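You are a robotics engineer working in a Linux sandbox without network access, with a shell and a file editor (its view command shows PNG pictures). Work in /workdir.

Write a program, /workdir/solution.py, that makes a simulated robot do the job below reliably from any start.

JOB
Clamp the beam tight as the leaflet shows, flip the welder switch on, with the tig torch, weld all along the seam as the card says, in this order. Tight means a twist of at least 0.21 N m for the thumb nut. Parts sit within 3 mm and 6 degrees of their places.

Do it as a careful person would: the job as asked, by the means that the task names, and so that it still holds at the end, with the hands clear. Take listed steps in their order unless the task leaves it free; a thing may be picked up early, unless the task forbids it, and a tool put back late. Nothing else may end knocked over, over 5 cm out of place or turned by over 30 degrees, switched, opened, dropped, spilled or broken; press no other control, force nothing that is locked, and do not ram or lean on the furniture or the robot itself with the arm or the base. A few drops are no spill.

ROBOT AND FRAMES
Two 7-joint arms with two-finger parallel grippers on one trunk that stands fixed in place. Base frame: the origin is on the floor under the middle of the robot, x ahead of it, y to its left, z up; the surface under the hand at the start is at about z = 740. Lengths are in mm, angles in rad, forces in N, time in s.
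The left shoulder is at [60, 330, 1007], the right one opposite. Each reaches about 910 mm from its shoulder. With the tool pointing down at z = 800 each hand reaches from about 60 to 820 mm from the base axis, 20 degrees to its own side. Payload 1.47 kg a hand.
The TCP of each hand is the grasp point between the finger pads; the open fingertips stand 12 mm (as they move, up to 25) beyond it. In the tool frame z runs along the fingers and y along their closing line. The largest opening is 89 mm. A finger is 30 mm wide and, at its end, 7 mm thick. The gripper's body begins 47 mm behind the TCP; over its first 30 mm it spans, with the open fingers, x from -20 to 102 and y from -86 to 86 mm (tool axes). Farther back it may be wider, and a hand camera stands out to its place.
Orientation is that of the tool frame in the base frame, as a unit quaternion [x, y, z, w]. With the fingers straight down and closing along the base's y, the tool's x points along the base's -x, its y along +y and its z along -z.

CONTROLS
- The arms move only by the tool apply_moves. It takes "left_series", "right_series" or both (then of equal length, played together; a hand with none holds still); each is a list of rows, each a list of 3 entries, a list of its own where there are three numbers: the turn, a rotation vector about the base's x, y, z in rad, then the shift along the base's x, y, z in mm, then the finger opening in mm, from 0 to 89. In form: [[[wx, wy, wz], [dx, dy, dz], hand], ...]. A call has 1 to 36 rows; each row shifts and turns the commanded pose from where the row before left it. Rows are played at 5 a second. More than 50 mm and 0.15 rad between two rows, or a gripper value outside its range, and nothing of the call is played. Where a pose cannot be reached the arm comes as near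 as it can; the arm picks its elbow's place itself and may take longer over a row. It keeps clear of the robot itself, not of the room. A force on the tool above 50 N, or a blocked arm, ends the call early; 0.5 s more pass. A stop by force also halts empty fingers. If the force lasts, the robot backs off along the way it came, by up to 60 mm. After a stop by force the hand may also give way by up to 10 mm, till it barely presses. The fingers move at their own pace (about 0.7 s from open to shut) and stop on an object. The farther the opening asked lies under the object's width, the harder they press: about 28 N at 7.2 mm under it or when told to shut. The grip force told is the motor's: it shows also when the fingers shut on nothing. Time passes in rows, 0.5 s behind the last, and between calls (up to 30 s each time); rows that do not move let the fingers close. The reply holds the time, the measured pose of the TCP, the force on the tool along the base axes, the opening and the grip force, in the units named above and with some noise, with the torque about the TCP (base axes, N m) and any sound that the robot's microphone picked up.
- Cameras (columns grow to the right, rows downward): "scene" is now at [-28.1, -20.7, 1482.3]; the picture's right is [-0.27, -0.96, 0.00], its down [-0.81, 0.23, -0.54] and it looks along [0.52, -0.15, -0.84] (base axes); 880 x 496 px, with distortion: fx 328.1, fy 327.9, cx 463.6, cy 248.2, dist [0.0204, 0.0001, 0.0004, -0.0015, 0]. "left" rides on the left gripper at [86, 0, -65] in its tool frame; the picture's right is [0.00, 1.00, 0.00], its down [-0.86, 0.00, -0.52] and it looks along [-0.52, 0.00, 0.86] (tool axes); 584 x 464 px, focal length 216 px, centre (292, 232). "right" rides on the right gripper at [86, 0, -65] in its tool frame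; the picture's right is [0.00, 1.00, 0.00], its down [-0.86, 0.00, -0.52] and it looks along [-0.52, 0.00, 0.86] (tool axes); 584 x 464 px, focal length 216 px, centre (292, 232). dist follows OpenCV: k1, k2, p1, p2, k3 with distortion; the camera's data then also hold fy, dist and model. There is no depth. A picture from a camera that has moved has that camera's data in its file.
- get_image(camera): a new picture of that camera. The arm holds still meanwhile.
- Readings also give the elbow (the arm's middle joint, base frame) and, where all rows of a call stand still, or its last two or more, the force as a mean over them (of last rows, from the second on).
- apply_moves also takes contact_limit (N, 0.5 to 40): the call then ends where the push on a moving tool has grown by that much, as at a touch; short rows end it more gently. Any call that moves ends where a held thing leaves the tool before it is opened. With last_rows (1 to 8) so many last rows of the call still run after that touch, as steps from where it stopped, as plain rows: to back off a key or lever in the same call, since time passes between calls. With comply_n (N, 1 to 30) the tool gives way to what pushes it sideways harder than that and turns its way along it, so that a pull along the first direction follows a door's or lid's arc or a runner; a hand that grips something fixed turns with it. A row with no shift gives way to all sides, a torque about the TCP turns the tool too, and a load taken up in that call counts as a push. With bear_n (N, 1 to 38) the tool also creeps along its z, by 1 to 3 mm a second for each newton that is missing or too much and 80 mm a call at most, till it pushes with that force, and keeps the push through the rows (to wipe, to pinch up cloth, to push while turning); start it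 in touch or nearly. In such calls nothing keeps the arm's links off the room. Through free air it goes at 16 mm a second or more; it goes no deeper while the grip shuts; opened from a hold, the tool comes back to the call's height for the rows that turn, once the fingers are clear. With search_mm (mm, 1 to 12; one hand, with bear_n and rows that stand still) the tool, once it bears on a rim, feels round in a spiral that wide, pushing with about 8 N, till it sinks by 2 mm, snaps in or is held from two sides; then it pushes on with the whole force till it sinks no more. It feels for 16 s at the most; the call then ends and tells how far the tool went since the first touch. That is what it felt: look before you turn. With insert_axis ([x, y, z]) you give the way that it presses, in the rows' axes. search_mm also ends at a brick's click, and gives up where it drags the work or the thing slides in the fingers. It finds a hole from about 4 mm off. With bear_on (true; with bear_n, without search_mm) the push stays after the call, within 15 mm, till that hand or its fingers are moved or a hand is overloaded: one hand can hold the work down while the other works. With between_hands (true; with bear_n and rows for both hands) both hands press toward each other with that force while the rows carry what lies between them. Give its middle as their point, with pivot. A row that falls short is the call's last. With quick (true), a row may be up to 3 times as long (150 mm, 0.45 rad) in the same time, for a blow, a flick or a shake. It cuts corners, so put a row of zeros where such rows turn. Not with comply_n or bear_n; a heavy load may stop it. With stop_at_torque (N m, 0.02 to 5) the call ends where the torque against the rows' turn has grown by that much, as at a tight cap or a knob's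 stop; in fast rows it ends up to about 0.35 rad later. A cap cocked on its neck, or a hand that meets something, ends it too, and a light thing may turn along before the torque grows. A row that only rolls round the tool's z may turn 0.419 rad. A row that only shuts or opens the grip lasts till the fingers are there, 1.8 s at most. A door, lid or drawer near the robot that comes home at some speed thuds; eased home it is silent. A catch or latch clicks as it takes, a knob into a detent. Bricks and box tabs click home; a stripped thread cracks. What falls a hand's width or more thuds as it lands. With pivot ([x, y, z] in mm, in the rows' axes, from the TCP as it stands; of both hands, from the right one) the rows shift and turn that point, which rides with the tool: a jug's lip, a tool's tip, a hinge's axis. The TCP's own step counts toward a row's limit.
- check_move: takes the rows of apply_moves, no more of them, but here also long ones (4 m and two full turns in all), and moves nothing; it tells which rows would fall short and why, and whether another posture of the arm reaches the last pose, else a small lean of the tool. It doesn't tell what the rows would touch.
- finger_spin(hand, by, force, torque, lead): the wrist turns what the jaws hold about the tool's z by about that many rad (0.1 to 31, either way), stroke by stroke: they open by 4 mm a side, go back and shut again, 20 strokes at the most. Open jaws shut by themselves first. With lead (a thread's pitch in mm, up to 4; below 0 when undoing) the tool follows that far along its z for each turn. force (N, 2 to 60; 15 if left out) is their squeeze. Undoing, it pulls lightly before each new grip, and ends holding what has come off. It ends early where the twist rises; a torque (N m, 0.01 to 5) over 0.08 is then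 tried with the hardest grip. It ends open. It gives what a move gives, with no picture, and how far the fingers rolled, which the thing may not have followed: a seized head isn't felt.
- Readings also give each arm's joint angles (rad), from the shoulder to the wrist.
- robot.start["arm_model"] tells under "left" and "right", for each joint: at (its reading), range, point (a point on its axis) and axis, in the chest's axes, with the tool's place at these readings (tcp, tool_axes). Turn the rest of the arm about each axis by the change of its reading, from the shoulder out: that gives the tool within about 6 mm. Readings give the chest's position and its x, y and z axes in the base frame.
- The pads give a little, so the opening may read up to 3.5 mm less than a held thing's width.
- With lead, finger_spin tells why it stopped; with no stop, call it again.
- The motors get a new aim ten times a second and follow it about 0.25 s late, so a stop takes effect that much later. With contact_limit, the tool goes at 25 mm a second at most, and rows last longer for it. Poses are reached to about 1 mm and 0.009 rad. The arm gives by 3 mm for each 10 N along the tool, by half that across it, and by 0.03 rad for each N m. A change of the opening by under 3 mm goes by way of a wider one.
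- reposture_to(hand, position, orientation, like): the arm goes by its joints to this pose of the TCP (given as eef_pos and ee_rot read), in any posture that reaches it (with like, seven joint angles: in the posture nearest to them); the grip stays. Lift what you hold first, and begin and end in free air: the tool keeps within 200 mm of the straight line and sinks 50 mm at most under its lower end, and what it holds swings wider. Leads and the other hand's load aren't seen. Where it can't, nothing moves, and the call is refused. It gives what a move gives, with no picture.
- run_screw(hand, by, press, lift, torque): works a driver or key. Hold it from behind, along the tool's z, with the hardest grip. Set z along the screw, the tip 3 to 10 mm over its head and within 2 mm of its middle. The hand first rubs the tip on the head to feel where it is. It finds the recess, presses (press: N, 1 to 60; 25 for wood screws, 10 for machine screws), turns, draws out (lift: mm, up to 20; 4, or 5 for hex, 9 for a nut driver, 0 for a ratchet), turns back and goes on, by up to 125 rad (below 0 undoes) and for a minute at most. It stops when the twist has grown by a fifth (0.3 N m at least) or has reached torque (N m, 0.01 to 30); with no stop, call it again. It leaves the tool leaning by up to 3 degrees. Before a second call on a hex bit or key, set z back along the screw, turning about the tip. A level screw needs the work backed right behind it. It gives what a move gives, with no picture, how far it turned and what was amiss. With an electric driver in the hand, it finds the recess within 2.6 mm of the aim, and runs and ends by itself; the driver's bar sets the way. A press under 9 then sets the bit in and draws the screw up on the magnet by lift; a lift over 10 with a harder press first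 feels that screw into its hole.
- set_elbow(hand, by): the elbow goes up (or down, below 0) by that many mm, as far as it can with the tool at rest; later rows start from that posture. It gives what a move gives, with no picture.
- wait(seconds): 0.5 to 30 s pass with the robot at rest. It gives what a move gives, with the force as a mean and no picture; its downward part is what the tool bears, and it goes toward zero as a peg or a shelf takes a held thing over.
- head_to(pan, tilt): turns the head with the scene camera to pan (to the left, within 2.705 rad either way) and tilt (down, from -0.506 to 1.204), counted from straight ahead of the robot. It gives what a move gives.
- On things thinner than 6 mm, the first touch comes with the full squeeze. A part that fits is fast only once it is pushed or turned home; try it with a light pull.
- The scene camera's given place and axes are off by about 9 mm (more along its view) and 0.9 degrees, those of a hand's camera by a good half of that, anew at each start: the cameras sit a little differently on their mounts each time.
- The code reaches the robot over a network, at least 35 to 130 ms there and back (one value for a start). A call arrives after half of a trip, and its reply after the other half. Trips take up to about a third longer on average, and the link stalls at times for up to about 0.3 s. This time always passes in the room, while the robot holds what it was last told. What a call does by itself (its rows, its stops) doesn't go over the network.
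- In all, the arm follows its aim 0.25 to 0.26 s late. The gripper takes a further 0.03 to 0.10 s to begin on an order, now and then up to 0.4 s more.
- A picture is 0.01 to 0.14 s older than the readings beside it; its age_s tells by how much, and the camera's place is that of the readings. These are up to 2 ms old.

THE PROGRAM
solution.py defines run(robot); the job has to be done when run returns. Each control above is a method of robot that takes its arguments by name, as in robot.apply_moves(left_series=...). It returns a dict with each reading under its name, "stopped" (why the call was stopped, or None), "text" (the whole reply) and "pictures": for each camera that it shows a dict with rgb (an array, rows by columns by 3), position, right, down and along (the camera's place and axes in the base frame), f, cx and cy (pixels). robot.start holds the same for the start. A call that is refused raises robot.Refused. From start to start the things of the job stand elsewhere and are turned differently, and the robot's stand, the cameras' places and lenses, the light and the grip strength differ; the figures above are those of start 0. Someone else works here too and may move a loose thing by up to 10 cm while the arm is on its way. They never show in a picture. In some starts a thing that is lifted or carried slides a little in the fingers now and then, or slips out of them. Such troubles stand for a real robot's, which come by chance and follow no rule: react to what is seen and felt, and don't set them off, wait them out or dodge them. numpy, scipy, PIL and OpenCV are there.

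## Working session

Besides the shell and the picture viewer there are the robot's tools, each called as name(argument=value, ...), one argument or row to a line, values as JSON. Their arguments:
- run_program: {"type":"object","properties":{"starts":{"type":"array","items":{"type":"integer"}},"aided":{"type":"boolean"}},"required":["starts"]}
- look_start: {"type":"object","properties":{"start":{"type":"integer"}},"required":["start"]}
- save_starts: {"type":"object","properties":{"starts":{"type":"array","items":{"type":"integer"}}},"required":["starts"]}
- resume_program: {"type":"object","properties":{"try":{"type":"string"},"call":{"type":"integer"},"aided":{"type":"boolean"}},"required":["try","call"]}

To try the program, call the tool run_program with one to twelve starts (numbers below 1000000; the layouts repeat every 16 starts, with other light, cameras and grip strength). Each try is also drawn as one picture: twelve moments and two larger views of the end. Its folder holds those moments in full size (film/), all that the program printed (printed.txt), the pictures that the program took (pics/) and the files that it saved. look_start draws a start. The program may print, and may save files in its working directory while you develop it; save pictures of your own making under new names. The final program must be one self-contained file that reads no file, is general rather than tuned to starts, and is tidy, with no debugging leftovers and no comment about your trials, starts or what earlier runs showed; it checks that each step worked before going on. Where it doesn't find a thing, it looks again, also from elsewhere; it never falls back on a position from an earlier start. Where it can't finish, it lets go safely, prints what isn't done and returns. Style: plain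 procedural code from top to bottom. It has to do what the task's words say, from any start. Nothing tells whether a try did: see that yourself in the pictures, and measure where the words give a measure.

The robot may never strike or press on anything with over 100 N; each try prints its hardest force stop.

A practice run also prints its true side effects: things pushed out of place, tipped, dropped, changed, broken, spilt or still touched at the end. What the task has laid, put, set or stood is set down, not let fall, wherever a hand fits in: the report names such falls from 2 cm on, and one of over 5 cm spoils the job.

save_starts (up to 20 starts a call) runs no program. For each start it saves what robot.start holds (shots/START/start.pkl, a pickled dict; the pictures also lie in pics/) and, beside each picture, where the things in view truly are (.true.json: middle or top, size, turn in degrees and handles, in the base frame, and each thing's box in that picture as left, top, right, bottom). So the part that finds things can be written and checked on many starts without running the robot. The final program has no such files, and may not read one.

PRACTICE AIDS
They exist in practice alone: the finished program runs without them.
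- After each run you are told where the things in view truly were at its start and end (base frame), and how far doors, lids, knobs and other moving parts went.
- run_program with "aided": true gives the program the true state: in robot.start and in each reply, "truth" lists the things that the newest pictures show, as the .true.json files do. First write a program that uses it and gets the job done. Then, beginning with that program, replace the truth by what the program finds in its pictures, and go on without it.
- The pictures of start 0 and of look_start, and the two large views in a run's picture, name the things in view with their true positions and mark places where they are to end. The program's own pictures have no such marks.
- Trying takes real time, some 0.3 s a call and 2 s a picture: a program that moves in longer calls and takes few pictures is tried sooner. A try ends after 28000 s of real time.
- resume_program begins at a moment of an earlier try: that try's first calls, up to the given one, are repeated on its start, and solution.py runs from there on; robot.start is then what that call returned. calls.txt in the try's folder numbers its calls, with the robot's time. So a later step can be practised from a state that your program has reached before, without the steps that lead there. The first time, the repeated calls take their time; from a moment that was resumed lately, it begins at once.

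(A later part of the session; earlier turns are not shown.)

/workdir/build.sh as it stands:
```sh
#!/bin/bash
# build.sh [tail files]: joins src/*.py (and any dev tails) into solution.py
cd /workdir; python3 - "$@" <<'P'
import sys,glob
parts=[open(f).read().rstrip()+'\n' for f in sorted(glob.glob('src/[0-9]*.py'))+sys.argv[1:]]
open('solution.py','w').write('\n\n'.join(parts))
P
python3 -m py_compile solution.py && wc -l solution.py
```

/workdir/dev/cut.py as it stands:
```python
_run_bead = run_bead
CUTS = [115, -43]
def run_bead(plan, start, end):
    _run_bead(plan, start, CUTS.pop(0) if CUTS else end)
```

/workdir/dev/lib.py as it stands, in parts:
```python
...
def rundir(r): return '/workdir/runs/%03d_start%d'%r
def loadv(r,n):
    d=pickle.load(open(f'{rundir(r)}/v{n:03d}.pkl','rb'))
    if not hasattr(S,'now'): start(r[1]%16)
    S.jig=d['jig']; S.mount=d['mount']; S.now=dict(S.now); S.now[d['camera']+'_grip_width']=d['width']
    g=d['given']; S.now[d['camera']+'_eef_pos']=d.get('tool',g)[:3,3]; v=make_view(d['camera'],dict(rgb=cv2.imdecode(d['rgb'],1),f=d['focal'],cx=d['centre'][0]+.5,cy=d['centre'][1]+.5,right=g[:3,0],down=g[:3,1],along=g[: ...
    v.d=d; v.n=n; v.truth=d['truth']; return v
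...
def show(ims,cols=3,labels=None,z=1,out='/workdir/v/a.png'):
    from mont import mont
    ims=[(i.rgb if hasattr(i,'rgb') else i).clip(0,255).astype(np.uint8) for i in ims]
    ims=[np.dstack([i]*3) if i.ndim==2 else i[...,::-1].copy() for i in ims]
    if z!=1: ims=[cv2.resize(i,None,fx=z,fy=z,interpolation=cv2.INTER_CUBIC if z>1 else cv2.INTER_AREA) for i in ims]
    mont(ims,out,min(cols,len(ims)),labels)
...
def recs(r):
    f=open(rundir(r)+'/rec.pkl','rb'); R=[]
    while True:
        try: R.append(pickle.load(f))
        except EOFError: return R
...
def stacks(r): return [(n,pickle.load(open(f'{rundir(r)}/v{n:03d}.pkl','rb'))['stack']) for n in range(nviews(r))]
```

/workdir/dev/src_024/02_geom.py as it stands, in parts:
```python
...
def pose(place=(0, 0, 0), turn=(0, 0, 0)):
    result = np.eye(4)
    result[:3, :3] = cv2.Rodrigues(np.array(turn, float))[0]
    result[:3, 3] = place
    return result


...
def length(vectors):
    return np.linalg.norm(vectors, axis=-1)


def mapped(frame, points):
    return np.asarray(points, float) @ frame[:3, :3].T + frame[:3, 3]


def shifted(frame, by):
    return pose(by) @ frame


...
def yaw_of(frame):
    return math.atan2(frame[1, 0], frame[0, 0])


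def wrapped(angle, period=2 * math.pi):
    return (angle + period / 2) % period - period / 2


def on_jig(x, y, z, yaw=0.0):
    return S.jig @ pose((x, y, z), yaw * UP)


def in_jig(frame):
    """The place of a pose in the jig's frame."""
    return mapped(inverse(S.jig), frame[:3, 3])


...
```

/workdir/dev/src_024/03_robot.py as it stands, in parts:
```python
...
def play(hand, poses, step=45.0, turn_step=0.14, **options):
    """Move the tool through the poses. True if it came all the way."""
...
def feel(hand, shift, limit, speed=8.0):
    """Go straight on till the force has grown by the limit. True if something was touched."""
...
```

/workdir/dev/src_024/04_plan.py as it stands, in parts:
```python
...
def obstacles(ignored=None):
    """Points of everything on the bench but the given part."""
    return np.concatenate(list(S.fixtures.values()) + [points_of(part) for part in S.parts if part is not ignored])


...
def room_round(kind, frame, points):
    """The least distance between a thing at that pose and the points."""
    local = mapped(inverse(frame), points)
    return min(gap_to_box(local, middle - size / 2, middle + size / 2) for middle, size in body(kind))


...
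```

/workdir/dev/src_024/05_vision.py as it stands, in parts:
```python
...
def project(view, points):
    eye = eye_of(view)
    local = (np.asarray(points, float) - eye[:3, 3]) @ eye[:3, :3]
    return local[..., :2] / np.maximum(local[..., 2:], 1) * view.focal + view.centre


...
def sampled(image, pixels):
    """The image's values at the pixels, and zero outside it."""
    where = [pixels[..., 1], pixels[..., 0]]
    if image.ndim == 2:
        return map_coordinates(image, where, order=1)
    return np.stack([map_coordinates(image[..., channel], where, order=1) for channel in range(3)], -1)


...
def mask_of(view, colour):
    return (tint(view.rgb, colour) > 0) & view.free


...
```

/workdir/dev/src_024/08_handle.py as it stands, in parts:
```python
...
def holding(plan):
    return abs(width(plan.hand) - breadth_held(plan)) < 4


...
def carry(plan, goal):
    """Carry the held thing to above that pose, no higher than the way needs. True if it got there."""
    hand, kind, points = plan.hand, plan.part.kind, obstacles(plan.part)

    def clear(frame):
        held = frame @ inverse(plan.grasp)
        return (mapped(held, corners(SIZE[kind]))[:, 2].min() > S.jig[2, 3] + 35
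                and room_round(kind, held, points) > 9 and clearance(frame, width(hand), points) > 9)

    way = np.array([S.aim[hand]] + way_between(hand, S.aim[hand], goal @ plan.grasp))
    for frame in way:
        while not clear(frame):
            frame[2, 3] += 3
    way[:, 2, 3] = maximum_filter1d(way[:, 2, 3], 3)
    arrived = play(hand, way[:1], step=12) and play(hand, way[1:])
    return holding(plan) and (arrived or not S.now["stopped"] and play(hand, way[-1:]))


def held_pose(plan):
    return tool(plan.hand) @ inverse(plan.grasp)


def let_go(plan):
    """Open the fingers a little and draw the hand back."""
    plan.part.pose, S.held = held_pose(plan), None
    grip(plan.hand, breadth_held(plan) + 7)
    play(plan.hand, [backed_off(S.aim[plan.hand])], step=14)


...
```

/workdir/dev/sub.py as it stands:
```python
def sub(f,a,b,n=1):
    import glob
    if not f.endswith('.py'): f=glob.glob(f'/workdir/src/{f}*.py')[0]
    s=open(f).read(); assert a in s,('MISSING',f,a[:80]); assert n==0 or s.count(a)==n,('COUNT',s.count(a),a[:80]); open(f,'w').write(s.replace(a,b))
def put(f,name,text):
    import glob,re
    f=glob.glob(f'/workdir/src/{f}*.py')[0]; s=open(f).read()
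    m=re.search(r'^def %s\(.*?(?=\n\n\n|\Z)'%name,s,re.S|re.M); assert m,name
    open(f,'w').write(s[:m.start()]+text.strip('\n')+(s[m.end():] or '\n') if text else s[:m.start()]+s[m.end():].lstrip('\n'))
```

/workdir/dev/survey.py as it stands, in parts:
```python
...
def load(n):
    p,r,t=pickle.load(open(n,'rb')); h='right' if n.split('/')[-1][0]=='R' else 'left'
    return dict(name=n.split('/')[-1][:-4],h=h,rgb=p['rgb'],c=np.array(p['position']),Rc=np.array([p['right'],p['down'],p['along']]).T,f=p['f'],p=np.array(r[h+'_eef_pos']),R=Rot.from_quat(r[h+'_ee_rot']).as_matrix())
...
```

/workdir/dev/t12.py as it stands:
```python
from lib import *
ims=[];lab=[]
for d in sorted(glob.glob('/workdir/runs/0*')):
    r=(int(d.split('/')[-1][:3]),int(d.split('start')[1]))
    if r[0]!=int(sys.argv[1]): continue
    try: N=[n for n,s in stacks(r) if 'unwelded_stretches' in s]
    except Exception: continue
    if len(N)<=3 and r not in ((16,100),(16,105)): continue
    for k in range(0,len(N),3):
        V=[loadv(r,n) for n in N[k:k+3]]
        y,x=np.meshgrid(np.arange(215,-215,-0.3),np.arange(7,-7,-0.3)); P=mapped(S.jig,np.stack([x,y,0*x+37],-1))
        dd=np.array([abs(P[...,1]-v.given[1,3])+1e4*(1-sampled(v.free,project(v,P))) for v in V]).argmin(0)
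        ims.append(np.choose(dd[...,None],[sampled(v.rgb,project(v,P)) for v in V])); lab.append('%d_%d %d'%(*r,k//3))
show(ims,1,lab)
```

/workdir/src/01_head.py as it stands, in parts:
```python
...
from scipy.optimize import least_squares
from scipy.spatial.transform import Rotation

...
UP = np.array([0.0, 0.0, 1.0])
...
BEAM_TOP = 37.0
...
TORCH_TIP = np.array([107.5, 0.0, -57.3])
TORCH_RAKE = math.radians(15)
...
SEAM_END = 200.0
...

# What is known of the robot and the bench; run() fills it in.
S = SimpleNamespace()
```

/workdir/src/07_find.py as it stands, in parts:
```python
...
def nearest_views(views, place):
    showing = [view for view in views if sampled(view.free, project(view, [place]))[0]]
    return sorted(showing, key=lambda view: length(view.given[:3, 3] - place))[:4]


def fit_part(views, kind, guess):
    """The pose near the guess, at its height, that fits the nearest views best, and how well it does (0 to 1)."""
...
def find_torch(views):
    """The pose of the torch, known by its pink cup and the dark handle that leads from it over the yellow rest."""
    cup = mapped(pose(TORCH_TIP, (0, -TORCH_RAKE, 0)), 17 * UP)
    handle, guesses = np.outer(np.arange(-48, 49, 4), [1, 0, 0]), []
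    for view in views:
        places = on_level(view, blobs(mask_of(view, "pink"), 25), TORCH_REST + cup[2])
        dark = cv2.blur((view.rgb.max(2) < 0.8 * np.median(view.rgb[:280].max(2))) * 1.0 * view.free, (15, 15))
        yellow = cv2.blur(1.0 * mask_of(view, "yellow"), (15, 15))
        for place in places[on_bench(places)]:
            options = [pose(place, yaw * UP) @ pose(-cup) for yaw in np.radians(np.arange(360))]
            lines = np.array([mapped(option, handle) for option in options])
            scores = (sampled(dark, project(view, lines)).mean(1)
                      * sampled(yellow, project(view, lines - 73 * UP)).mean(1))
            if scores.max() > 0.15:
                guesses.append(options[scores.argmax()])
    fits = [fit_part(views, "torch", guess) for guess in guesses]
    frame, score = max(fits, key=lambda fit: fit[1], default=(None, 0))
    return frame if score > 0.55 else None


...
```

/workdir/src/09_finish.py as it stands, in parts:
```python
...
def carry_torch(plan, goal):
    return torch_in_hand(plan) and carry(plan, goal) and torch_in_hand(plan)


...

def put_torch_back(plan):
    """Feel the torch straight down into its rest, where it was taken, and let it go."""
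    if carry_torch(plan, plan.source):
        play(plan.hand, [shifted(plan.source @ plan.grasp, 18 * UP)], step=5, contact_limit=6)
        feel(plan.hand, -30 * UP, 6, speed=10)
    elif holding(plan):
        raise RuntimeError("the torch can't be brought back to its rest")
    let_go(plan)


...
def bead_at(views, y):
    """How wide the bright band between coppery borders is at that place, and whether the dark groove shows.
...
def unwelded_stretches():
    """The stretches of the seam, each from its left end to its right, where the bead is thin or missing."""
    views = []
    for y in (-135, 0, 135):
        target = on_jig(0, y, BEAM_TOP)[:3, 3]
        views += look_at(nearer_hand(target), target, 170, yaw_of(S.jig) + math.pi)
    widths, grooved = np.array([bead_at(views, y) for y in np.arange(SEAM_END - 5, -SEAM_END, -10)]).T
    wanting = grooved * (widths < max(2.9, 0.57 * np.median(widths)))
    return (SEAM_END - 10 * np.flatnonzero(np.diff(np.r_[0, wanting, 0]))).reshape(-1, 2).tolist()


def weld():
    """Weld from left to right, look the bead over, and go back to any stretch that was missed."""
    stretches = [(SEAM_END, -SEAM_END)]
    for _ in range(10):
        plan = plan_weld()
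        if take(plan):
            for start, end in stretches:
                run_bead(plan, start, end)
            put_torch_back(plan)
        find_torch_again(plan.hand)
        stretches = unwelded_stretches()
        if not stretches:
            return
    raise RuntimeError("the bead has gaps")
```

```bash
cd /workdir/dev; cat ev; cat > t30.py <<'E'
from lib import *
import os
n=0
for d in sorted(glob.glob('/workdir/runs/0*_start*')):
    if not os.path.isdir(d) or not os.path.exists(d+'/rec.pkl'): continue
    b=os.path.basename(d)
    try: r=(int(b[:3]),int(b.split('start')[1]))
    except: continue
    if r[0] in range(17,24): continue
    R=recs(r); n+=1; prev=None; t0=0
    for x in R:
        h=x.get('held')
        if h:
            w=x['r'][h[1]+'_grip_width']
            if prev is None: t0=x['r']['time']
            if w<5 and prev is not None and prev>5 and 'tighten' not in x['stack']: print(r,h[0],x['stack'][-1:],'t',x['r']['time'],'held for %.0f'%(x['r']['time']-t0))
            F=length(np.array(x['r'][h[1]+'_wrist_force']))
            if F>14 and 'tighten' not in x['stack']: print('    force',r,h[0],x['stack'][-1:],x['r']['time'],round(F))
            prev=w
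        else: prev=None
print(n)
E
python3 t30.py | head -70
```

```text
#!/bin/bash
cd /workdir/dev; for d in ../runs/$(printf %03d $1)_start*; do s=${d##*start}; echo "== $s"; ./lg $1 $s ${2:-130} | grep -E 'left the tool|thud|find_again|False|unwelded_stretches -> \[\[|drag|work_tube|REFUSED|reach|find_torch_again' | grep -v ' carry ' ; done
(13, 13) run-off piece ['carry'] t 168.3 held for 6
(13, 13) run-off piece ['carry'] t 193.2 held for 3
(13, 13) nut ['carry'] t 748.2 held for 11
(13, 14) run-off piece ['carry'] t 124.0 held for 3
(13, 3) strap ['carry'] t 348.2 held for 4
(14, 26) tube ['carry'] t 183.7 held for 2
(16, 102) tube ['carry'] t 191.2 held for 2
(16, 106) strap ['carry'] t 270.3 held for 2
(16, 107) run-off piece ['lower'] t 166.2 held for 5
(16, 109) nut ['carry'] t 312.2 held for 1
(16, 111) run-off piece ['carry'] t 103.7 held for 1
(24, 208) nut ['carry'] t 365.3 held for 2
(24, 214) nut ['carry'] t 316.0 held for 2
(24, 218) strap ['carry'] t 245.6 held for 4
(24, 219) tube ['carry'] t 151.1 held for 2
(25, 222) run-off piece ['carry'] t 130.4 held for 1
(25, 222) nut ['carry'] t 364.3 held for 3
(25, 223) nut ['carry'] t 316.0 held for 4
(25, 334) nut ['carry'] t 279.7 held for 2
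(25, 337) tube ['carry'] t 211.9 held for 3
(25, 347) strap ['carry'] t 253.1 held for 2
(26, 111) run-off piece ['carry'] t 101.3 held for 3
(26, 214) run-off piece ['carry'] t 99.3 held for 4
(26, 221) run-off piece ['carry'] t 134.1 held for 1
(26, 339) run-off piece ['carry'] t 103.2 held for 6
(27, 403) tube ['carry'] t 171.5 held for 1
    force (27, 411) torch ['carry'] 559.9 26
    force (27, 411) torch ['put_torch_back'] 561.0 25
(27, 411) torch ['put_torch_back'] t 562.1 held for 37
88
```

```bash
cd /workdir/dev; cat > t31.py <<'E'
from lib import *
import re
V=[];L=[]
for s in (400,403,405,412):
    r=(27,s); l=[l for l in open(rundir(r)+'/log.txt') if 'find_torch [' in l and 'None' in l][0]
    N=[int(n) for n in re.findall(r'V(\d+)',l)]; W=[loadv(r,n) for n in N]; V+=W; L+=[f'{s} {n}' for n in N]
    T=on_jig(-76.5,-325,76,np.pi); cup = mapped(T@pose(TORCH_TIP, (0, -TORCH_RAKE, 0)), 17 * UP)
    for v in W:
        _,_,st,m=cv2.connectedComponentsWithStats(mask_of(v,'pink').astype(np.uint8)); k=length(m[1:]-project(v,cup))<20
        print(s,v.n,st[1:,4][k],fit_part([v],'torch',T)[1])
    print(fit_part(W,'torch',T)[1])
show(V,4,L,z=.75)
E
python3 t31.py; awk '/plan_weld/{f++} f==3' ../runs/027_start414/log.txt | cut -c1-200 | grep -E "carry|CONTACT"
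```

```text
400 49 [128] 0.77
400 50 [139] 0.805
0.7125
403 48 [ 3  1  2 64  1  1  1] 0.861878453038674
403 49 [125  16] 0.81
0.8236842105263158
405 46 [90] 0.6548223350253807
405 47 [115] 0.8112244897959183
0.727735368956743
412 38 [116] 0.775
412 39 [149] 0.803030303030303
0.7644110275689223
 660.1   carry {right 0.14} <0.4 -159.0 101.3|90.0 0.0 0.0> -> True 
 667.2   #395 ['stopped in row 23 (right hand): CONTACT'] F [-0.6, 0.1, -1.3] T [-0.04, -0.01, 0.09] w 20.2 at [   0.97 -158.52  107.  ]
 700.4   carry {right 0.14} <-79.2 -325.0 76.0|179.3 0.0 0.0> -> True 
 704.3   #405 ['stopped in row 6 (right hand): CONTACT'] F [-0.7, 0.1, -1.2] T [-0.01, -0.03, 0.04] w 20.2 at [ -79.83 -324.32  100.8 ]
```

View /workdir/v/a.png

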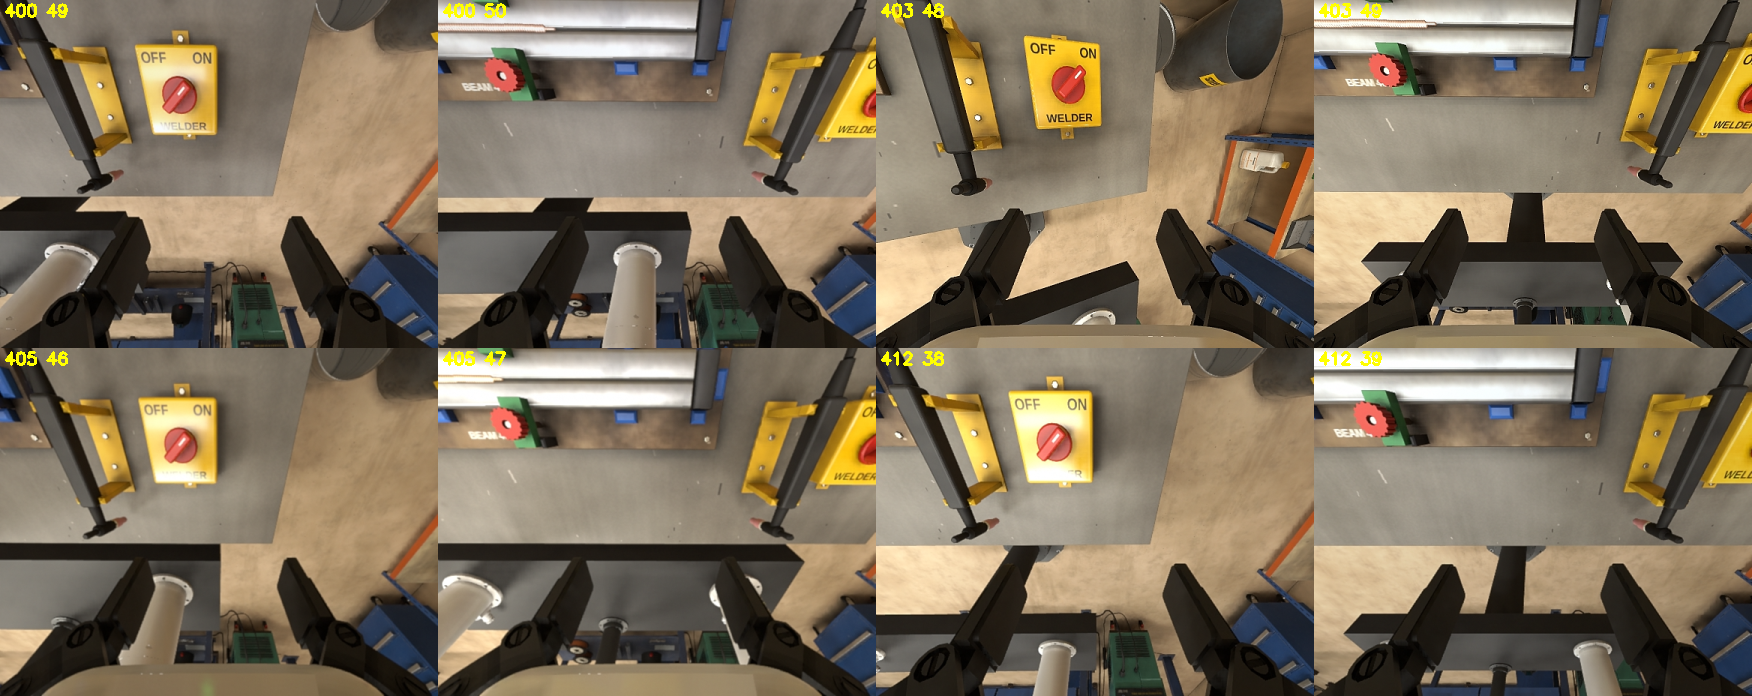

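```bash
cd /workdir/dev; cat > t32.py <<'E'
import lib
from lib import *
import re
_f=lib.fit_part
fm=lambda T:'%s %.1f'%(in_jig(T)[:2].round(1),np.degrees(wrapped(yaw_of(T)-np.pi)))
def f(v,k,g):
    a=_f(v,k,g); b=_f(v,k,a[0]); print('  ',fm(g),'->',fm(a[0]),round(a[1],2),'->',fm(b[0]),round(b[1],2)); return a
lib.fit_part=f
for s in (400,403,405,412,414):
    r=(27,s); l=[l for l in open(rundir(r)+'/log.txt') if 'find_torch [' in l and ('None' in l or s==414)][0]
    N=[int(n) for n in re.findall(r'V(\d+)',l)]; W=[loadv(r,n) for n in N]; loadv(r,30); print(s); find_torch(W)
E
python3 t32.py
```

```text
400
   [ -35.4 -338.4] 73.0 -> [ -34.  -340.7] 74.7 0.13 -> [ -33.3 -341.4] 75.8 0.14
   [ -77.6 -331.7] -4.0 -> [ -75.3 -327.9] -4.5 0.26 -> [ -74.8 -325.4] -0.3 0.71
   [ -49.3 -339.3] 77.0 -> [ -51.4 -343.9] 78.3 0.07 -> [ -52.4 -349.6] 78.8 0.07
   [ -77.8 -332.7] -4.0 -> [ -76.5 -331.6] -5.0 0.16 -> [ -75.1 -327.1] -3.6 0.28
403
   [-114.5 -353.9] 121.0 -> [-113.2 -352.9] 120.0 0.12 -> [-113.2 -350.8] 119.1 0.12
   [-121.1 -365.5] 101.0 -> [-118.9 -367. ] 100.7 0.14 -> [-117.1 -368. ] 100.0 0.16
   [ -75.7 -330.8] -2.0 -> [ -74.5 -328.3] -4.2 0.15 -> [ -73.8 -324.4] -0.3 0.81
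   [ -20.  -306.9] 86.0 -> [ -21.4 -316.5] 87.3 0.1 -> [ -21.3 -316.6] 87.3 0.1
   [-108.9 -343. ] 111.0 -> [-109.9 -341.9] 109.6 0.09 -> [-110.5 -342.8] 109.3 0.1
   [ -76.  -331.5] -4.0 -> [ -74.7 -328.8] -4.4 0.13 -> [ -73.4 -324.4] -0.5 0.78
405
   [ -37.3 -337.9] 74.0 -> [ -35.8 -340.7] 74.3 0.04 -> [ -33.3 -341.1] 75.8 0.11
   [ -77.  -332.5] -4.0 -> [ -75.7 -332.9] -10.0 0.21 -> [ -75.7 -333.2] -11.7 0.18
   [ -33.6 -345. ] 69.0 -> [ -34.4 -344.5] 70.6 0.1 -> [ -33.1 -341.9] 72.2 0.09
   [ -77.2 -332.2] -4.0 -> [ -75.5 -332.7] -9.9 0.2 -> [ -75.7 -333. ] -11.4 0.19
412
   [-115.6 -346.5] 119.0 -> [-118.1 -340.4] 116.6 0.15 -> [-121.  -335.8] 116.5 0.17
   [ -76.5 -332.5] -4.0 -> [ -74.8 -330.8] -6.8 0.23 -> [ -74.3 -325.7] 0.0 0.76
   [ -77.  -333.6] -4.0 -> [ -75.1 -332.1] -6.7 0.18 -> [ -74.7 -332.1] -9.7 0.2
414
   [ -75.1 -321.2] 1.0 -> [ -76.1 -325.1] 0.0 0.81 -> [ -76.3 -325.1] 0.0 0.81
   [   4.9 -535.7] -46.0 -> [   6.1 -537.4] -43.6 0.02 -> [   5.4 -534.4] -41.8 0.04
   [ -78.5 -325.5] 1.0 -> [ -76.8 -325.1] 0.0 0.81 -> [ -76.5 -325.1] 0.0 0.8
   [ -43.2 -383.6] 74.0 -> [ -43.2 -385.4] 74.9 0.14 -> [ -43.2 -385.6] 75.0 0.13
   [ -69.7 -330. ] -10.0 -> [ -70.7 -326.6] -3.0 0.31 -> [ -74.9 -325.1] 0.0 0.79
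   [-106.5 -348.4] 114.0 -> [-107.5 -348.5] 112.5 0.08 -> [-107.6 -349.3] 111.9 0.09
   [ -76.  -329.7] -1.0 -> [ -76.1 -325.1] 0.0 0.81 -> [ -76.3 -325.1] 0.0 0.81
```

```bash
cd /workdir/dev; cat > e33.py <<'E'
from sub import *
sub('07','''                guesses.append(options[scores.argmax()])
    fits = [fit_part(views, "torch", guess) for guess in guesses]
    frame, score = max(fits, key=lambda fit: fit[1], default=(None, 0))
    return frame if score > 0.55 else None
''','''                guesses += [options[(scores.argmax() + swing) % 360] for swing in (-4, 0, 4)]
    fits = sorted((fit_part(views, "torch", guess) for guess in guesses), key=lambda fit: -fit[1])
    refits = [fit_part(views, "torch", frame) for frame, _ in fits[:3]]
    frame, score = max(refits, key=lambda fit: fit[1], default=(None, 0))
    return frame if score > 0.55 else None
''')
put('09','put_torch_back','''
def put_torch_back(plan, rest):
    """Feel the torch straight down into its rest, more firmly where it catches on a prong, and let it go."""
    if carry_torch(plan, rest):
        play(plan.hand, [shifted(rest @ plan.grasp, 22 * UP)], step=5, contact_limit=6)
        for limit in (6, 14):
            height = held_pose(plan)[2, 3] - rest[2, 3]
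            if height > 4:
                feel(plan.hand, -(height + 9) * UP, limit, speed=10)
    elif holding(plan):
        raise RuntimeError("the torch can't be brought back to its rest")
    let_go(plan)
''')
sub('09','''    stretches = [(SEAM_END, -SEAM_END)]
''','''    stretches, rest = [(SEAM_END, -SEAM_END)], S.torch.pose
''')
sub('09','            put_torch_back(plan)\n','            put_torch_back(plan, rest)\n')
sub('08','''    """Carry the held thing to above that pose, no higher than the way needs. True if it got there."""
    hand, kind, points = plan.hand, plan.part.kind, obstacles(plan.part)
''','''    """Carry the held thing to above that pose, no higher than the way needs. True if it got there.

    The torch gets more room, since it can sink a long way in the fingers and still be held.
    """
    hand, kind, points = plan.hand, plan.part.kind, obstacles(plan.part)
    room = 28 if kind == "torch" else 9
''')
sub('08','and room_round(kind, held, points) > 9 and','and room_round(kind, held, points) > room and')
E
python3 e33.py; cat > t32.py <<'E'
from lib import *
import re,os
fm=lambda T:'None' if T is None else '%s %.1f'%(in_jig(T)[:2].round(1),np.degrees(wrapped(yaw_of(T)-np.pi)))
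for s in (400,401,403,405,412,413,414):
    r=(27,s); print(s,end=' ')
    for l in [l for l in open(rundir(r)+'/log.txt') if 'find_torch [' in l]:
        N=[int(n) for n in re.findall(r'V(\d+)',l)]
        if len(N) not in (2,7) or len(N)==7 and N[0]>9: continue
        W=[loadv(r,n) for n in N]; loadv(r,30); t=time.time(); print(fm(find_torch(W)),'(%.1fs)'%(time.time()-t),end=' | ')
    print()
E
python3 t32.py; grep -n "def body" -A10 ../src/04_plan.py; python3 t12.py 27 >/dev/null
```

```text
400 [ -76.8 -324.8] -0.1 (1.0s) | [ -75.5 -325.1] -0.0 (0.5s) | [ -74.9 -325.4] -0.2 (0.5s) | [ -75.3 -325.7] -0.2 (0.6s) | 
401 [ -76.6 -324.8] -0.1 (1.2s) | [ -77.2 -323.9] -0.0 (0.5s) | [ -79.5 -324. ] -0.1 (0.5s) | [ -77.2 -324. ] 0.0 (0.5s) | 
403 [ -77.2 -325. ] 0.1 (1.1s) | [ -74.1 -324.1] -0.1 (0.5s) | [ -75.3 -324.3] -0.3 (0.6s) | [ -74.  -324.2] -0.0 (0.9s) | 
405 [ -78.1 -324.9] 0.1 (1.1s) | [ -75.7 -323.6] 0.0 (0.5s) | [ -74.6 -324.8] 0.2 (0.5s) | [ -74.4 -324.8] 0.1 (0.4s) | 
412 [ -77.7 -324.9] 0.0 (0.6s) | [ -74.2 -325.7] 0.1 (0.3s) | [ -75.2 -326. ] 0.2 (0.3s) | [ -75.6 -325.9] 0.1 (0.4s) | 
413 [ -77.4 -324.8] -0.0 (1.1s) | [ -76.1 -324.5] 0.2 (0.4s) | [ -75.8 -324. ] 0.1 (0.7s) | [ -76.5 -324.2] 0.2 (0.6s) | 
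414 [ -76.3 -325.1] 0.0 (1.3s) | [ -76.9 -325.4] -0.2 (0.5s) | [ -77.3 -324.7] -0.5 (0.5s) | [ -78.6 -324.5] 0.1 (0.5s) | 
66:def body(kind):
67-    """The boxes that a thing fills, each as its middle and its size."""
68-    if kind == "torch":
69-        return np.array([[(0, 0, 0), (170, 20, 20)], [(94, 0, -12), (32, 16, 91)]], float)
70-    return np.array([[(0, 0, 0), SIZE[kind]]], float)
71-
72-
73-def points_of(part):
74-    return np.concatenate([filled_box(part.pose @ pose(middle), size) for middle, size in body(part.kind)])
75-
76-
```

View /workdir/v/a.png

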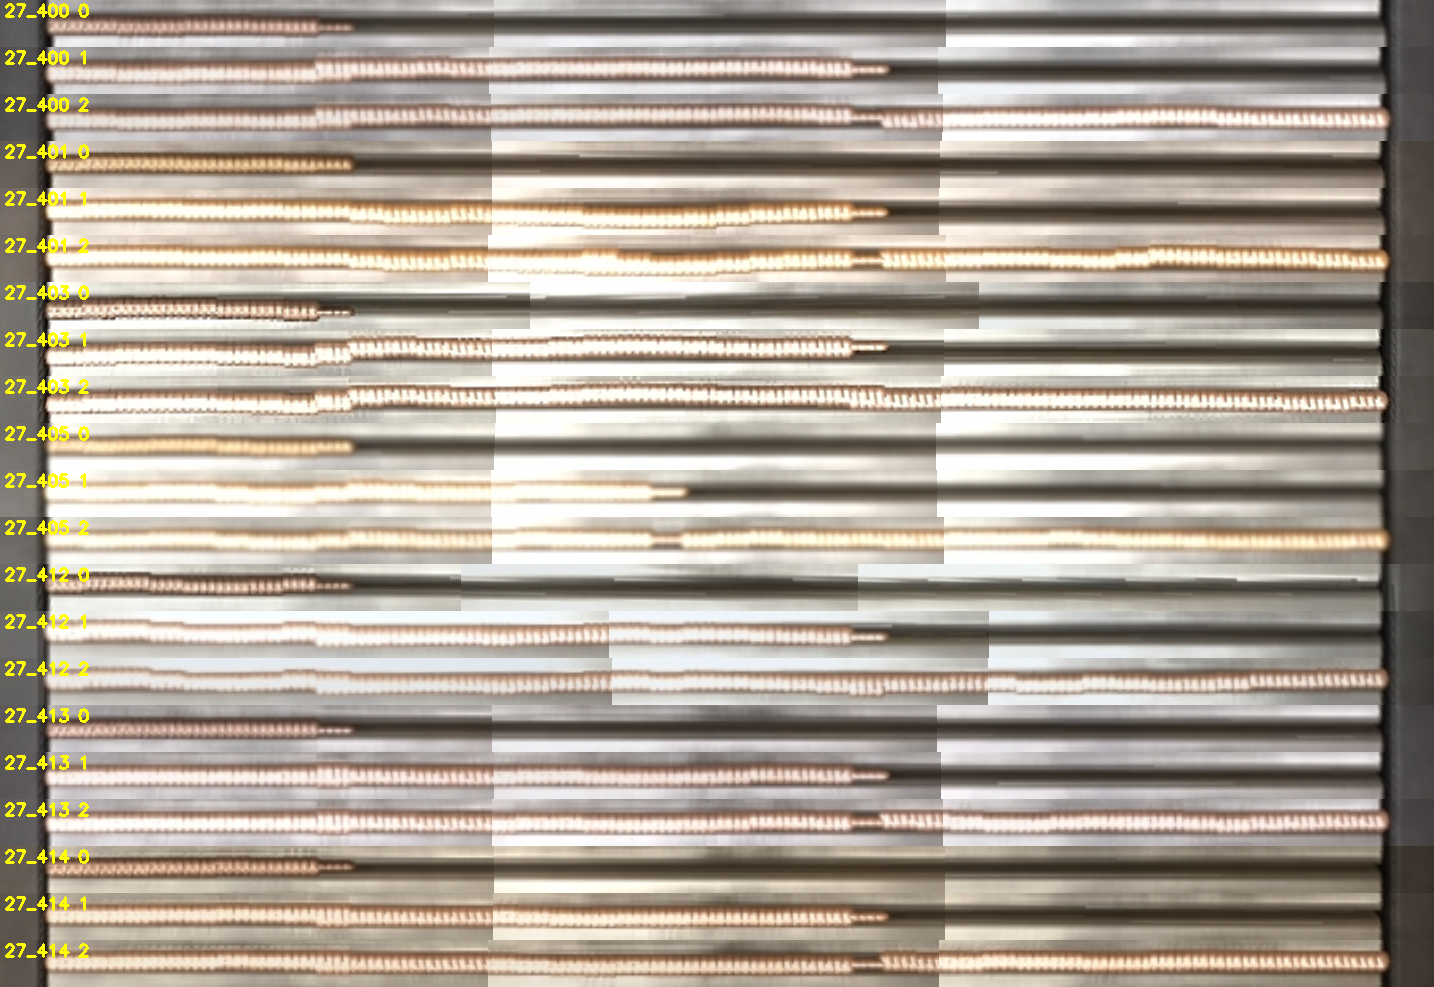

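```bash
cd /workdir/dev; cat > t33.py <<'E'
from lib import *
import os
THIN={(27,400):[120,-40,-40],(27,401):[(110,),-40,-40],(27,403):[120,-40,None],(27,405):[(110,),20,20],(27,412):[120,-40,None],(27,413):[120,-40,-40],(27,414):[120,-40,-40],
(16,111):[150,-80,None],(24,214):[20,None,None,None],(25,221):[120,-170,-170],(25,337):[120,(0,),-170,-170]}
D=[]
for d in sorted(glob.glob('/workdir/runs/016_start*')+glob.glob('/workdir/runs/02[4567]_start*')):
    if not os.path.isdir(d): continue
    b=os.path.basename(d); r=(int(b[:3]),int(b.split('start')[1]))
    V=[loadv(r,n) for n,s in stacks(r) if 'unwelded_stretches' in s]
    for k,t in enumerate(THIN.get(r,[None])):
        W=V[3*k:3*k+3]
        if not W: continue
        for y in np.arange(195,-200,-10):
            lab='full'
            if isinstance(t,tuple): lab='none' if y<t[0] else lab
            elif t is not None: lab='thin' if y==t-5 else 'none' if y<t and not (r[0]==27 and k==2) else lab
            points = mapped(S.jig, [[(x, y + dy, BEAM_TOP) for dy in np.arange(-3, 3.1,.5)] for x in np.arange(-12, 12, 0.3)])
            v=nearest_views(W,points.mean((0,1)))[0]
            D.append((r,k,y,lab,sampled(v.rgb,project(v,points)).mean(1)))
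pickle.dump(D,open('beads.pkl','wb')); print(len(D))
E
python3 t33.py; cat > t34.py <<'E'
from lib import *
import matplotlib; matplotlib.use('Agg')
E
cat > t34.py <<'E'
from lib import *
D=pickle.load(open('beads.pkl','rb'))
def feats(profile):
    red, _, blue = (profile[20:60] / (1 + np.median(np.r_[profile[:18], profile[-18:]], 0))).T
    coppery = np.flatnonzero(red > 1.13 * blue)
    band = red[coppery[0]:coppery[-1] + 1] if len(coppery) else red[:0]
    return round(0.3 * (band > 0.6).sum(),1), round(0.3*len(band),1), round(float(red.min()),2)
ims=[];L=[]
def plot(p):
    im=np.full((150,160,3),255,np.float32); im[120:]=cv2.resize(p[None],(160,30),interpolation=cv2.INTER_NEAREST)
    for c,col in enumerate([(255,0,0),(0,160,0),(0,0,255)]): cv2.polylines(im,[np.c_[np.arange(80)*2,120-p[:,c]*.4].astype(np.int32)],False,col)
    return im
for r,k,y,lab,p in D:
    if lab=='thin': print(r,k,y,feats(p)); ims.append(plot(p)); L.append(f'T{r[1]} {k}')
F=sorted([(feats(p),r,k,y,i) for i,(r,k,y,lab,p) in enumerate(D) if lab=='full'],key=lambda f:f[0][1])
print(sum(f[0][1]<5 for f in F),len(F))
seen=set()
for f in F:
    if (f[1],f[2]) in seen: continue
    seen.add((f[1],f[2]))
    if len(seen)<=22: print(*f[:4]); ims.append(plot(D[f[4]][4])); L.append(f'F{f[1][1]} {f[2]}')
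show(ims,12,L)
E
python3 t34.py | tr '\n' ';' | sed 's/np.float64//g'
```

```text
3000
(16, 111) 0 145 ((2.7), 4.8, 0.33);(16, 111) 1 -85 ((2.4), 5.4, 0.35);(24, 214) 0 15 ((1.8), 4.8, 0.36);(25, 221) 0 115 ((1.8), 4.8, 0.31);(25, 221) 1 -175 ((3.9), 5.4, 0.37);(25, 221) 2 -175 ((3.0), 5.4, 0.38);(25, 337) 0 115 ((2.1), 4.2, 0.39);(25, 337) 2 -175 ((3.6), 5.1, 0.43);(25, 337) 3 -175 ((3.6), 5.1, 0.51);(27, 400) 0 115 ((2.7), 4.5, 0.35);(27, 400) 1 -45 ((3.6), 5.7, 0.49);(27, 400) 2 -45 ((3.6), 5.4, 0.52);(27, 401) 1 -45 ((4.8), 6.3, 0.51);(27, 401) 2 -45 ((4.8), 6.3, 0.5);(27, 403) 0 115 ((1.8), 4.8, 0.28);(27, 403) 1 -45 ((2.4), 6.0, 0.3);(27, 405) 1 15 ((5.1), 5.4, 0.6);(27, 405) 2 15 ((5.4), 5.4, 0.62);(27, 412) 0 115 ((1.8), 5.4, 0.39);(27, 412) 1 -45 ((2.7), 5.7, 0.32);(27, 413) 0 115 ((2.4), 4.8, 0.39);(27, 413) 1 -45 ((3.3), 6.0, 0.53);(27, 413) 2 -45 ((3.9), 6.0, 0.51);(27, 414) 0 115 ((2.7), 5.7, 0.41);(27, 414) 1 -45 ((4.2), 6.0, 0.5);(27, 414) 2 -45 ((3.6), 6.3, 0.54);64 2490;((1.8), 1.8, 0.69) (25, 337) 1 175;((1.8), 1.8, 0.82) (25, 337) 2 55;((2.1), 2.1, 0.74) (25, 337) 3 155;((2.1), 2.7, 0.57) (24, 214) 1 65;((2.7), 2.7, 0.62) (24, 214) 2 55;((2.7), 2.7, 0.78) (27, 405) 1 145;((3.0), 3.0, 0.76) (27, 405) 2 135;((2.7), 3.6, 0.55) (27, 401) 2 25;((2.1), 3.9, 0.46) (27, 401) 1 35;((6.0), 6.0, 0.62) (16, 106) 0 75;((3.6), 6.0, 0.39) (16, 111) 0 155;((3.6), 6.0, 0.35) (24, 214) 0 45;((4.5), 6.0, 0.48) (25, 337) 0 165;((4.8), 6.0, 0.46) (27, 401) 0 195;((5.4), 6.3, 0.53) (16, 100) 0 195;((5.4), 6.3, 0.54) (16, 101) 0 145;((5.1), 6.3, 0.55) (16, 102) 0 75;((5.7), 6.3, 0.58) (16, 105) 0 -35;((5.4), 6.3, 0.54) (16, 107) 0 165;((6.0), 6.3, 0.57) (16, 108) 0 -195;((4.2), 6.3, 0.4) (24, 208) 0 65;((4.8), 6.3, 0.44) (24, 212) 0 165;
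```

View /workdir/v/a.png

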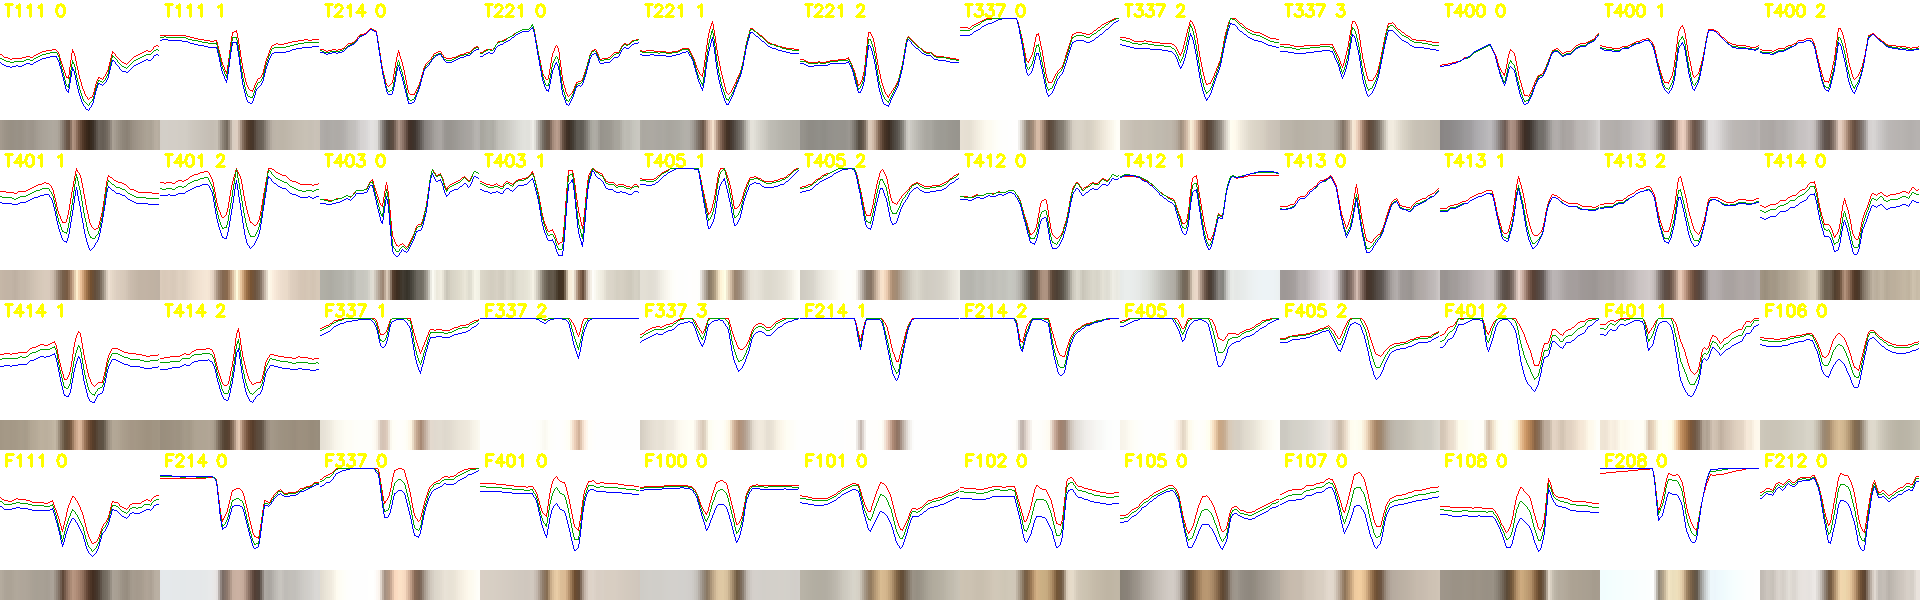

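```bash
cd /workdir/dev; cat > t35.py <<'E'
from lib import *
from scipy.signal import find_peaks
D=pickle.load(open('beads.pkl','rb'))
def feats(profile):
    rel = profile / (1 + np.median(np.r_[profile[:18], profile[-18:]], 0))
    shade = rel.mean(1)[18:62]
    dips, sizes = find_peaks(-shade, prominence=0.06)
    dips = np.sort(dips[np.argsort(-sizes["prominences"])[:2]])
    cop=(rel[20:60,0]-rel[20:60,2]).max()
    if len(dips)<2: return 0,0,shade.min(),cop,0
    a,b=dips; top=shade[a:b].max()
    level=(top+np.linspace(shade[a],shade[b],b-a))/2
    w=0.3*((shade[a:b]-level)/(top-level)*2+.5).clip(0,1).sum()
    return w,0.3*(b-a),shade.min(),cop,np.sort(sizes["prominences"])[-2]
F=np.array([feats(d[4]) for d in D]); lab=np.array([d[3] for d in D])
for l in ('full','thin','none'):
    print(l)
    for two in (True,False):
        G=F[(lab==l)&((F[:,0]>0)==two)]
        if len(G): print(' two' if two else ' one',len(G)); print(np.percentile(G,[0,1,50,99,100],axis=0).T)
E
python3 t35.py
```

```text
full
 two 2484
[[2.21 2.44 2.98 4.54 5.41]
 [4.2  4.5  5.4  6.9  7.8 ]
 [0.19 0.26 0.42 0.73 0.84]
 [0.15 0.19 0.31 0.43 0.46]
 [0.06 0.11 0.38 0.65 0.74]]
 one 6
[[0.   0.   0.   0.   0.  ]
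 [0.   0.   0.   0.   0.  ]
 [0.63 0.63 0.7  0.75 0.75]
 [0.22 0.22 0.24 0.41 0.41]
 [0.   0.   0.   0.   0.  ]]
thin
 two 26
[[0.86 0.91 1.66 2.05 2.09]
 [2.1  2.33 3.9  4.5  4.5 ]
 [0.24 0.24 0.33 0.55 0.55]
 [0.15 0.15 0.22 0.35 0.37]
 [0.21 0.23 0.48 0.76 0.77]]
none
 two 28
[[0.46 0.47 0.82 1.23 1.23]
 [2.1  2.18 2.7  3.6  3.6 ]
 [0.21 0.21 0.26 0.32 0.32]
 [0.06 0.06 0.08 0.12 0.12]
 [0.06 0.06 0.08 0.14 0.14]]
 one 456
[[0.   0.   0.   0.   0.  ]
 [0.   0.   0.   0.   0.  ]
 [0.19 0.19 0.28 0.36 0.38]
 [0.04 0.04 0.08 0.12 0.13]
 [0.   0.   0.   0.   0.  ]]
```

```bash
cd /workdir/dev; cat >> t35.py <<'E'
W=F[:,0].reshape(-1,40); med=np.array([np.median(w[w>1.5]) for w in W]); Rr=(W/med[:,None]).ravel()
print('----'); print(np.percentile(med,[0,10,50,90,100]))
for l in ('full','thin','none'): print(l,np.percentile(Rr[(lab==l)&(F[:,0]>0)],[0,.1,1,50,90,99,100]))
for i in sorted(np.flatnonzero((lab=='full')&(F[:,0]>0)),key=lambda i:Rr[i])[:8]: print(D[i][:3],F[i],round(Rr[i],2))
for i in sorted(np.flatnonzero((lab=='thin')),key=lambda i:-Rr[i])[:8]: print('T',D[i][:3],F[i],round(Rr[i],2))
E
python3 t35.py | sed -n '/----/,$p' | sed 's/np.int64//'
```

```text
----
[2.68 2.73 2.95 3.62 3.98]
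full [0.76 0.79 0.87 1.   1.08 1.26 1.56]
thin [0.29 0.29 0.31 0.48 0.53 0.58 0.59]
none [0.14 0.14 0.14 0.27 0.34 0.41 0.41]
((27, 401), 0, (115)) [2.26 4.8  0.36 0.32 0.54] 0.76
((25, 347), 0, (-195)) [2.32 5.1  0.41 0.43 0.45] 0.78
((26, 347), 0, (-195)) [2.26 4.8  0.44 0.42 0.45] 0.78
((26, 111), 0, (-195)) [2.27 4.5  0.36 0.32 0.28] 0.81
((16, 101), 0, (-195)) [2.21 4.5  0.45 0.36 0.21] 0.81
((25, 337), 1, (5)) [3.11 5.4  0.49 0.2  0.27] 0.83
((25, 223), 0, (15)) [2.26 4.5  0.44 0.34 0.24] 0.84
((24, 217), 0, (5)) [2.31 4.8  0.38 0.33 0.37] 0.84
T ((27, 412), 0, (115)) [1.66 3.9  0.33 0.19 0.37] 0.59
T ((27, 400), 0, (115)) [1.53 3.   0.29 0.22 0.33] 0.55
T ((27, 405), 2, (15)) [1.93 3.9  0.55 0.23 0.34] 0.54
T ((27, 405), 1, (15)) [2.09 3.9  0.54 0.16 0.42] 0.52
T ((25, 221), 0, (115)) [1.5  3.3  0.26 0.19 0.41] 0.52
T ((27, 400), 1, (-45)) [1.81 3.9  0.43 0.21 0.68] 0.51
T ((25, 221), 2, (-175)) [1.72 4.5  0.3  0.26 0.5 ] 0.5
T ((16, 111), 1, (-85)) [1.69 3.9  0.29 0.17 0.47] 0.5
```

```bash
cd /workdir/dev; cat > e34.py <<'E'
from sub import *
sub('01','from scipy.spatial.transform','from scipy.signal import find_peaks\nfrom scipy.spatial.transform')
sub('01','''# What is known of the robot''','''# How wide the bright ridge of a sound bead is.
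RIDGE_WIDTH = 2.9

# What is known of the robot''')
put('09','bead_at','''
def ridge_width(views, y):
    """How wide the bead's bright ridge is between its two dark borders at that place.

    A bare groove is one dark line; where glare leaves nothing dark, the groove is filled.
    """
    points = mapped(S.jig, [[(x, y + dy / 2, BEAM_TOP) for dy in range(-6, 7)] for x in np.arange(-12, 12, 0.3)])
    showing = nearest_views(views, points.mean((0, 1)))
    if not showing:
        raise RuntimeError("the bead can't be looked over")
    profile = sampled(showing[0].rgb, project(showing[0], points)).mean((1, 2))
    shade = profile[18:62] / (1 + np.median(np.r_[profile[:18], profile[62:]]))
    borders, traits = find_peaks(-shade, prominence=0.06)
    if len(borders) < 2:
        return RIDGE_WIDTH * (shade.min() > 0.5)
    near, far = np.sort(borders[np.argsort(-traits["prominences"])[:2]])
    ridge, foot = shade[near:far], np.linspace(shade[near], shade[far], far - near)
    return 0.3 * (4 * (ridge - foot) / (ridge.max() - foot) - 1.5).clip(0, 1).sum()
''')
sub('09','''    widths, grooved = np.array([bead_at(views, y) for y in np.arange(SEAM_END - 5, -SEAM_END, -10)]).T
    wanting = grooved * (widths < max(2.9, 0.57 * np.median(widths)))
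''','''    widths = np.array([ridge_width(views, y) for y in np.arange(SEAM_END - 5, -SEAM_END, -10)])
    usual = np.median(np.r_[RIDGE_WIDTH, widths[widths > 0.75 * RIDGE_WIDTH]])
    wanting = widths < 0.68 * usual
''')
E
python3 e34.py; cat > t14.py <<'E'
import lib,os
from lib import *
for d in sorted(sum((glob.glob('/workdir/runs/%s_start*'%a) for a in sys.argv[1:]),[])):
    if not os.path.isdir(d): continue
    b=os.path.basename(d); r=(int(b[:3]),int(b.split('start')[1]))
    V=[loadv(r,n) for n,s in stacks(r) if 'unwelded_stretches' in s]
    it=iter(V); lib.look_at=lambda *a:[next(it)]
    U=[unwelded_stretches() for k in range(len(V)//3)]
    if U!=[[]]: print(r,U)
E
python3 t14.py 016 024 025 026 027; cd ..; sed -i 's/CUTS = .*/CUTS = [75, -124]/' dev/cut.py; ./build.sh dev/cut.py dev/log.py
```

```text
(16, 111) [[[150.0, -200.0]], [[-80.0, -200.0]], []]
(24, 214) [[[20.0, -200.0]], [], [], []]
(25, 221) [[[120.0, -200.0]], [[-170.0, -200.0]], [[-170.0, -200.0]], [[-180.0, -200.0]], [[-180.0, -200.0]], [[-180.0, -200.0]], [[-180.0, -200.0]]]
(25, 337) [[[120.0, -200.0]], [[0.0, -200.0]], [[-170.0, -200.0]], [[-170.0, -200.0]], [[-180.0, -200.0]], [[-180.0, -200.0]], [[-180.0, -200.0]]]
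(27, 400) [[[120.0, -200.0]], [[-40.0, -200.0]], [[-40.0, -50.0]]]
(27, 401) [[[110.0, -200.0]], [[-40.0, -200.0]], [[-40.0, -50.0]]]
(27, 403) [[[120.0, -200.0]], [[-40.0, -200.0]], []]
(27, 405) [[[110.0, -200.0]], [[20.0, -200.0]], [[20.0, 10.0]]]
(27, 411) []
(27, 412) [[[120.0, -200.0]], [[-40.0, -200.0]], []]
(27, 413) [[[120.0, -200.0]], [[-40.0, -200.0]], [[-40.0, -50.0]]]
(27, 414) [[[120.0, -200.0]], [[-40.0, -200.0]], [[-40.0, -50.0]]]
1787 solution.py
```

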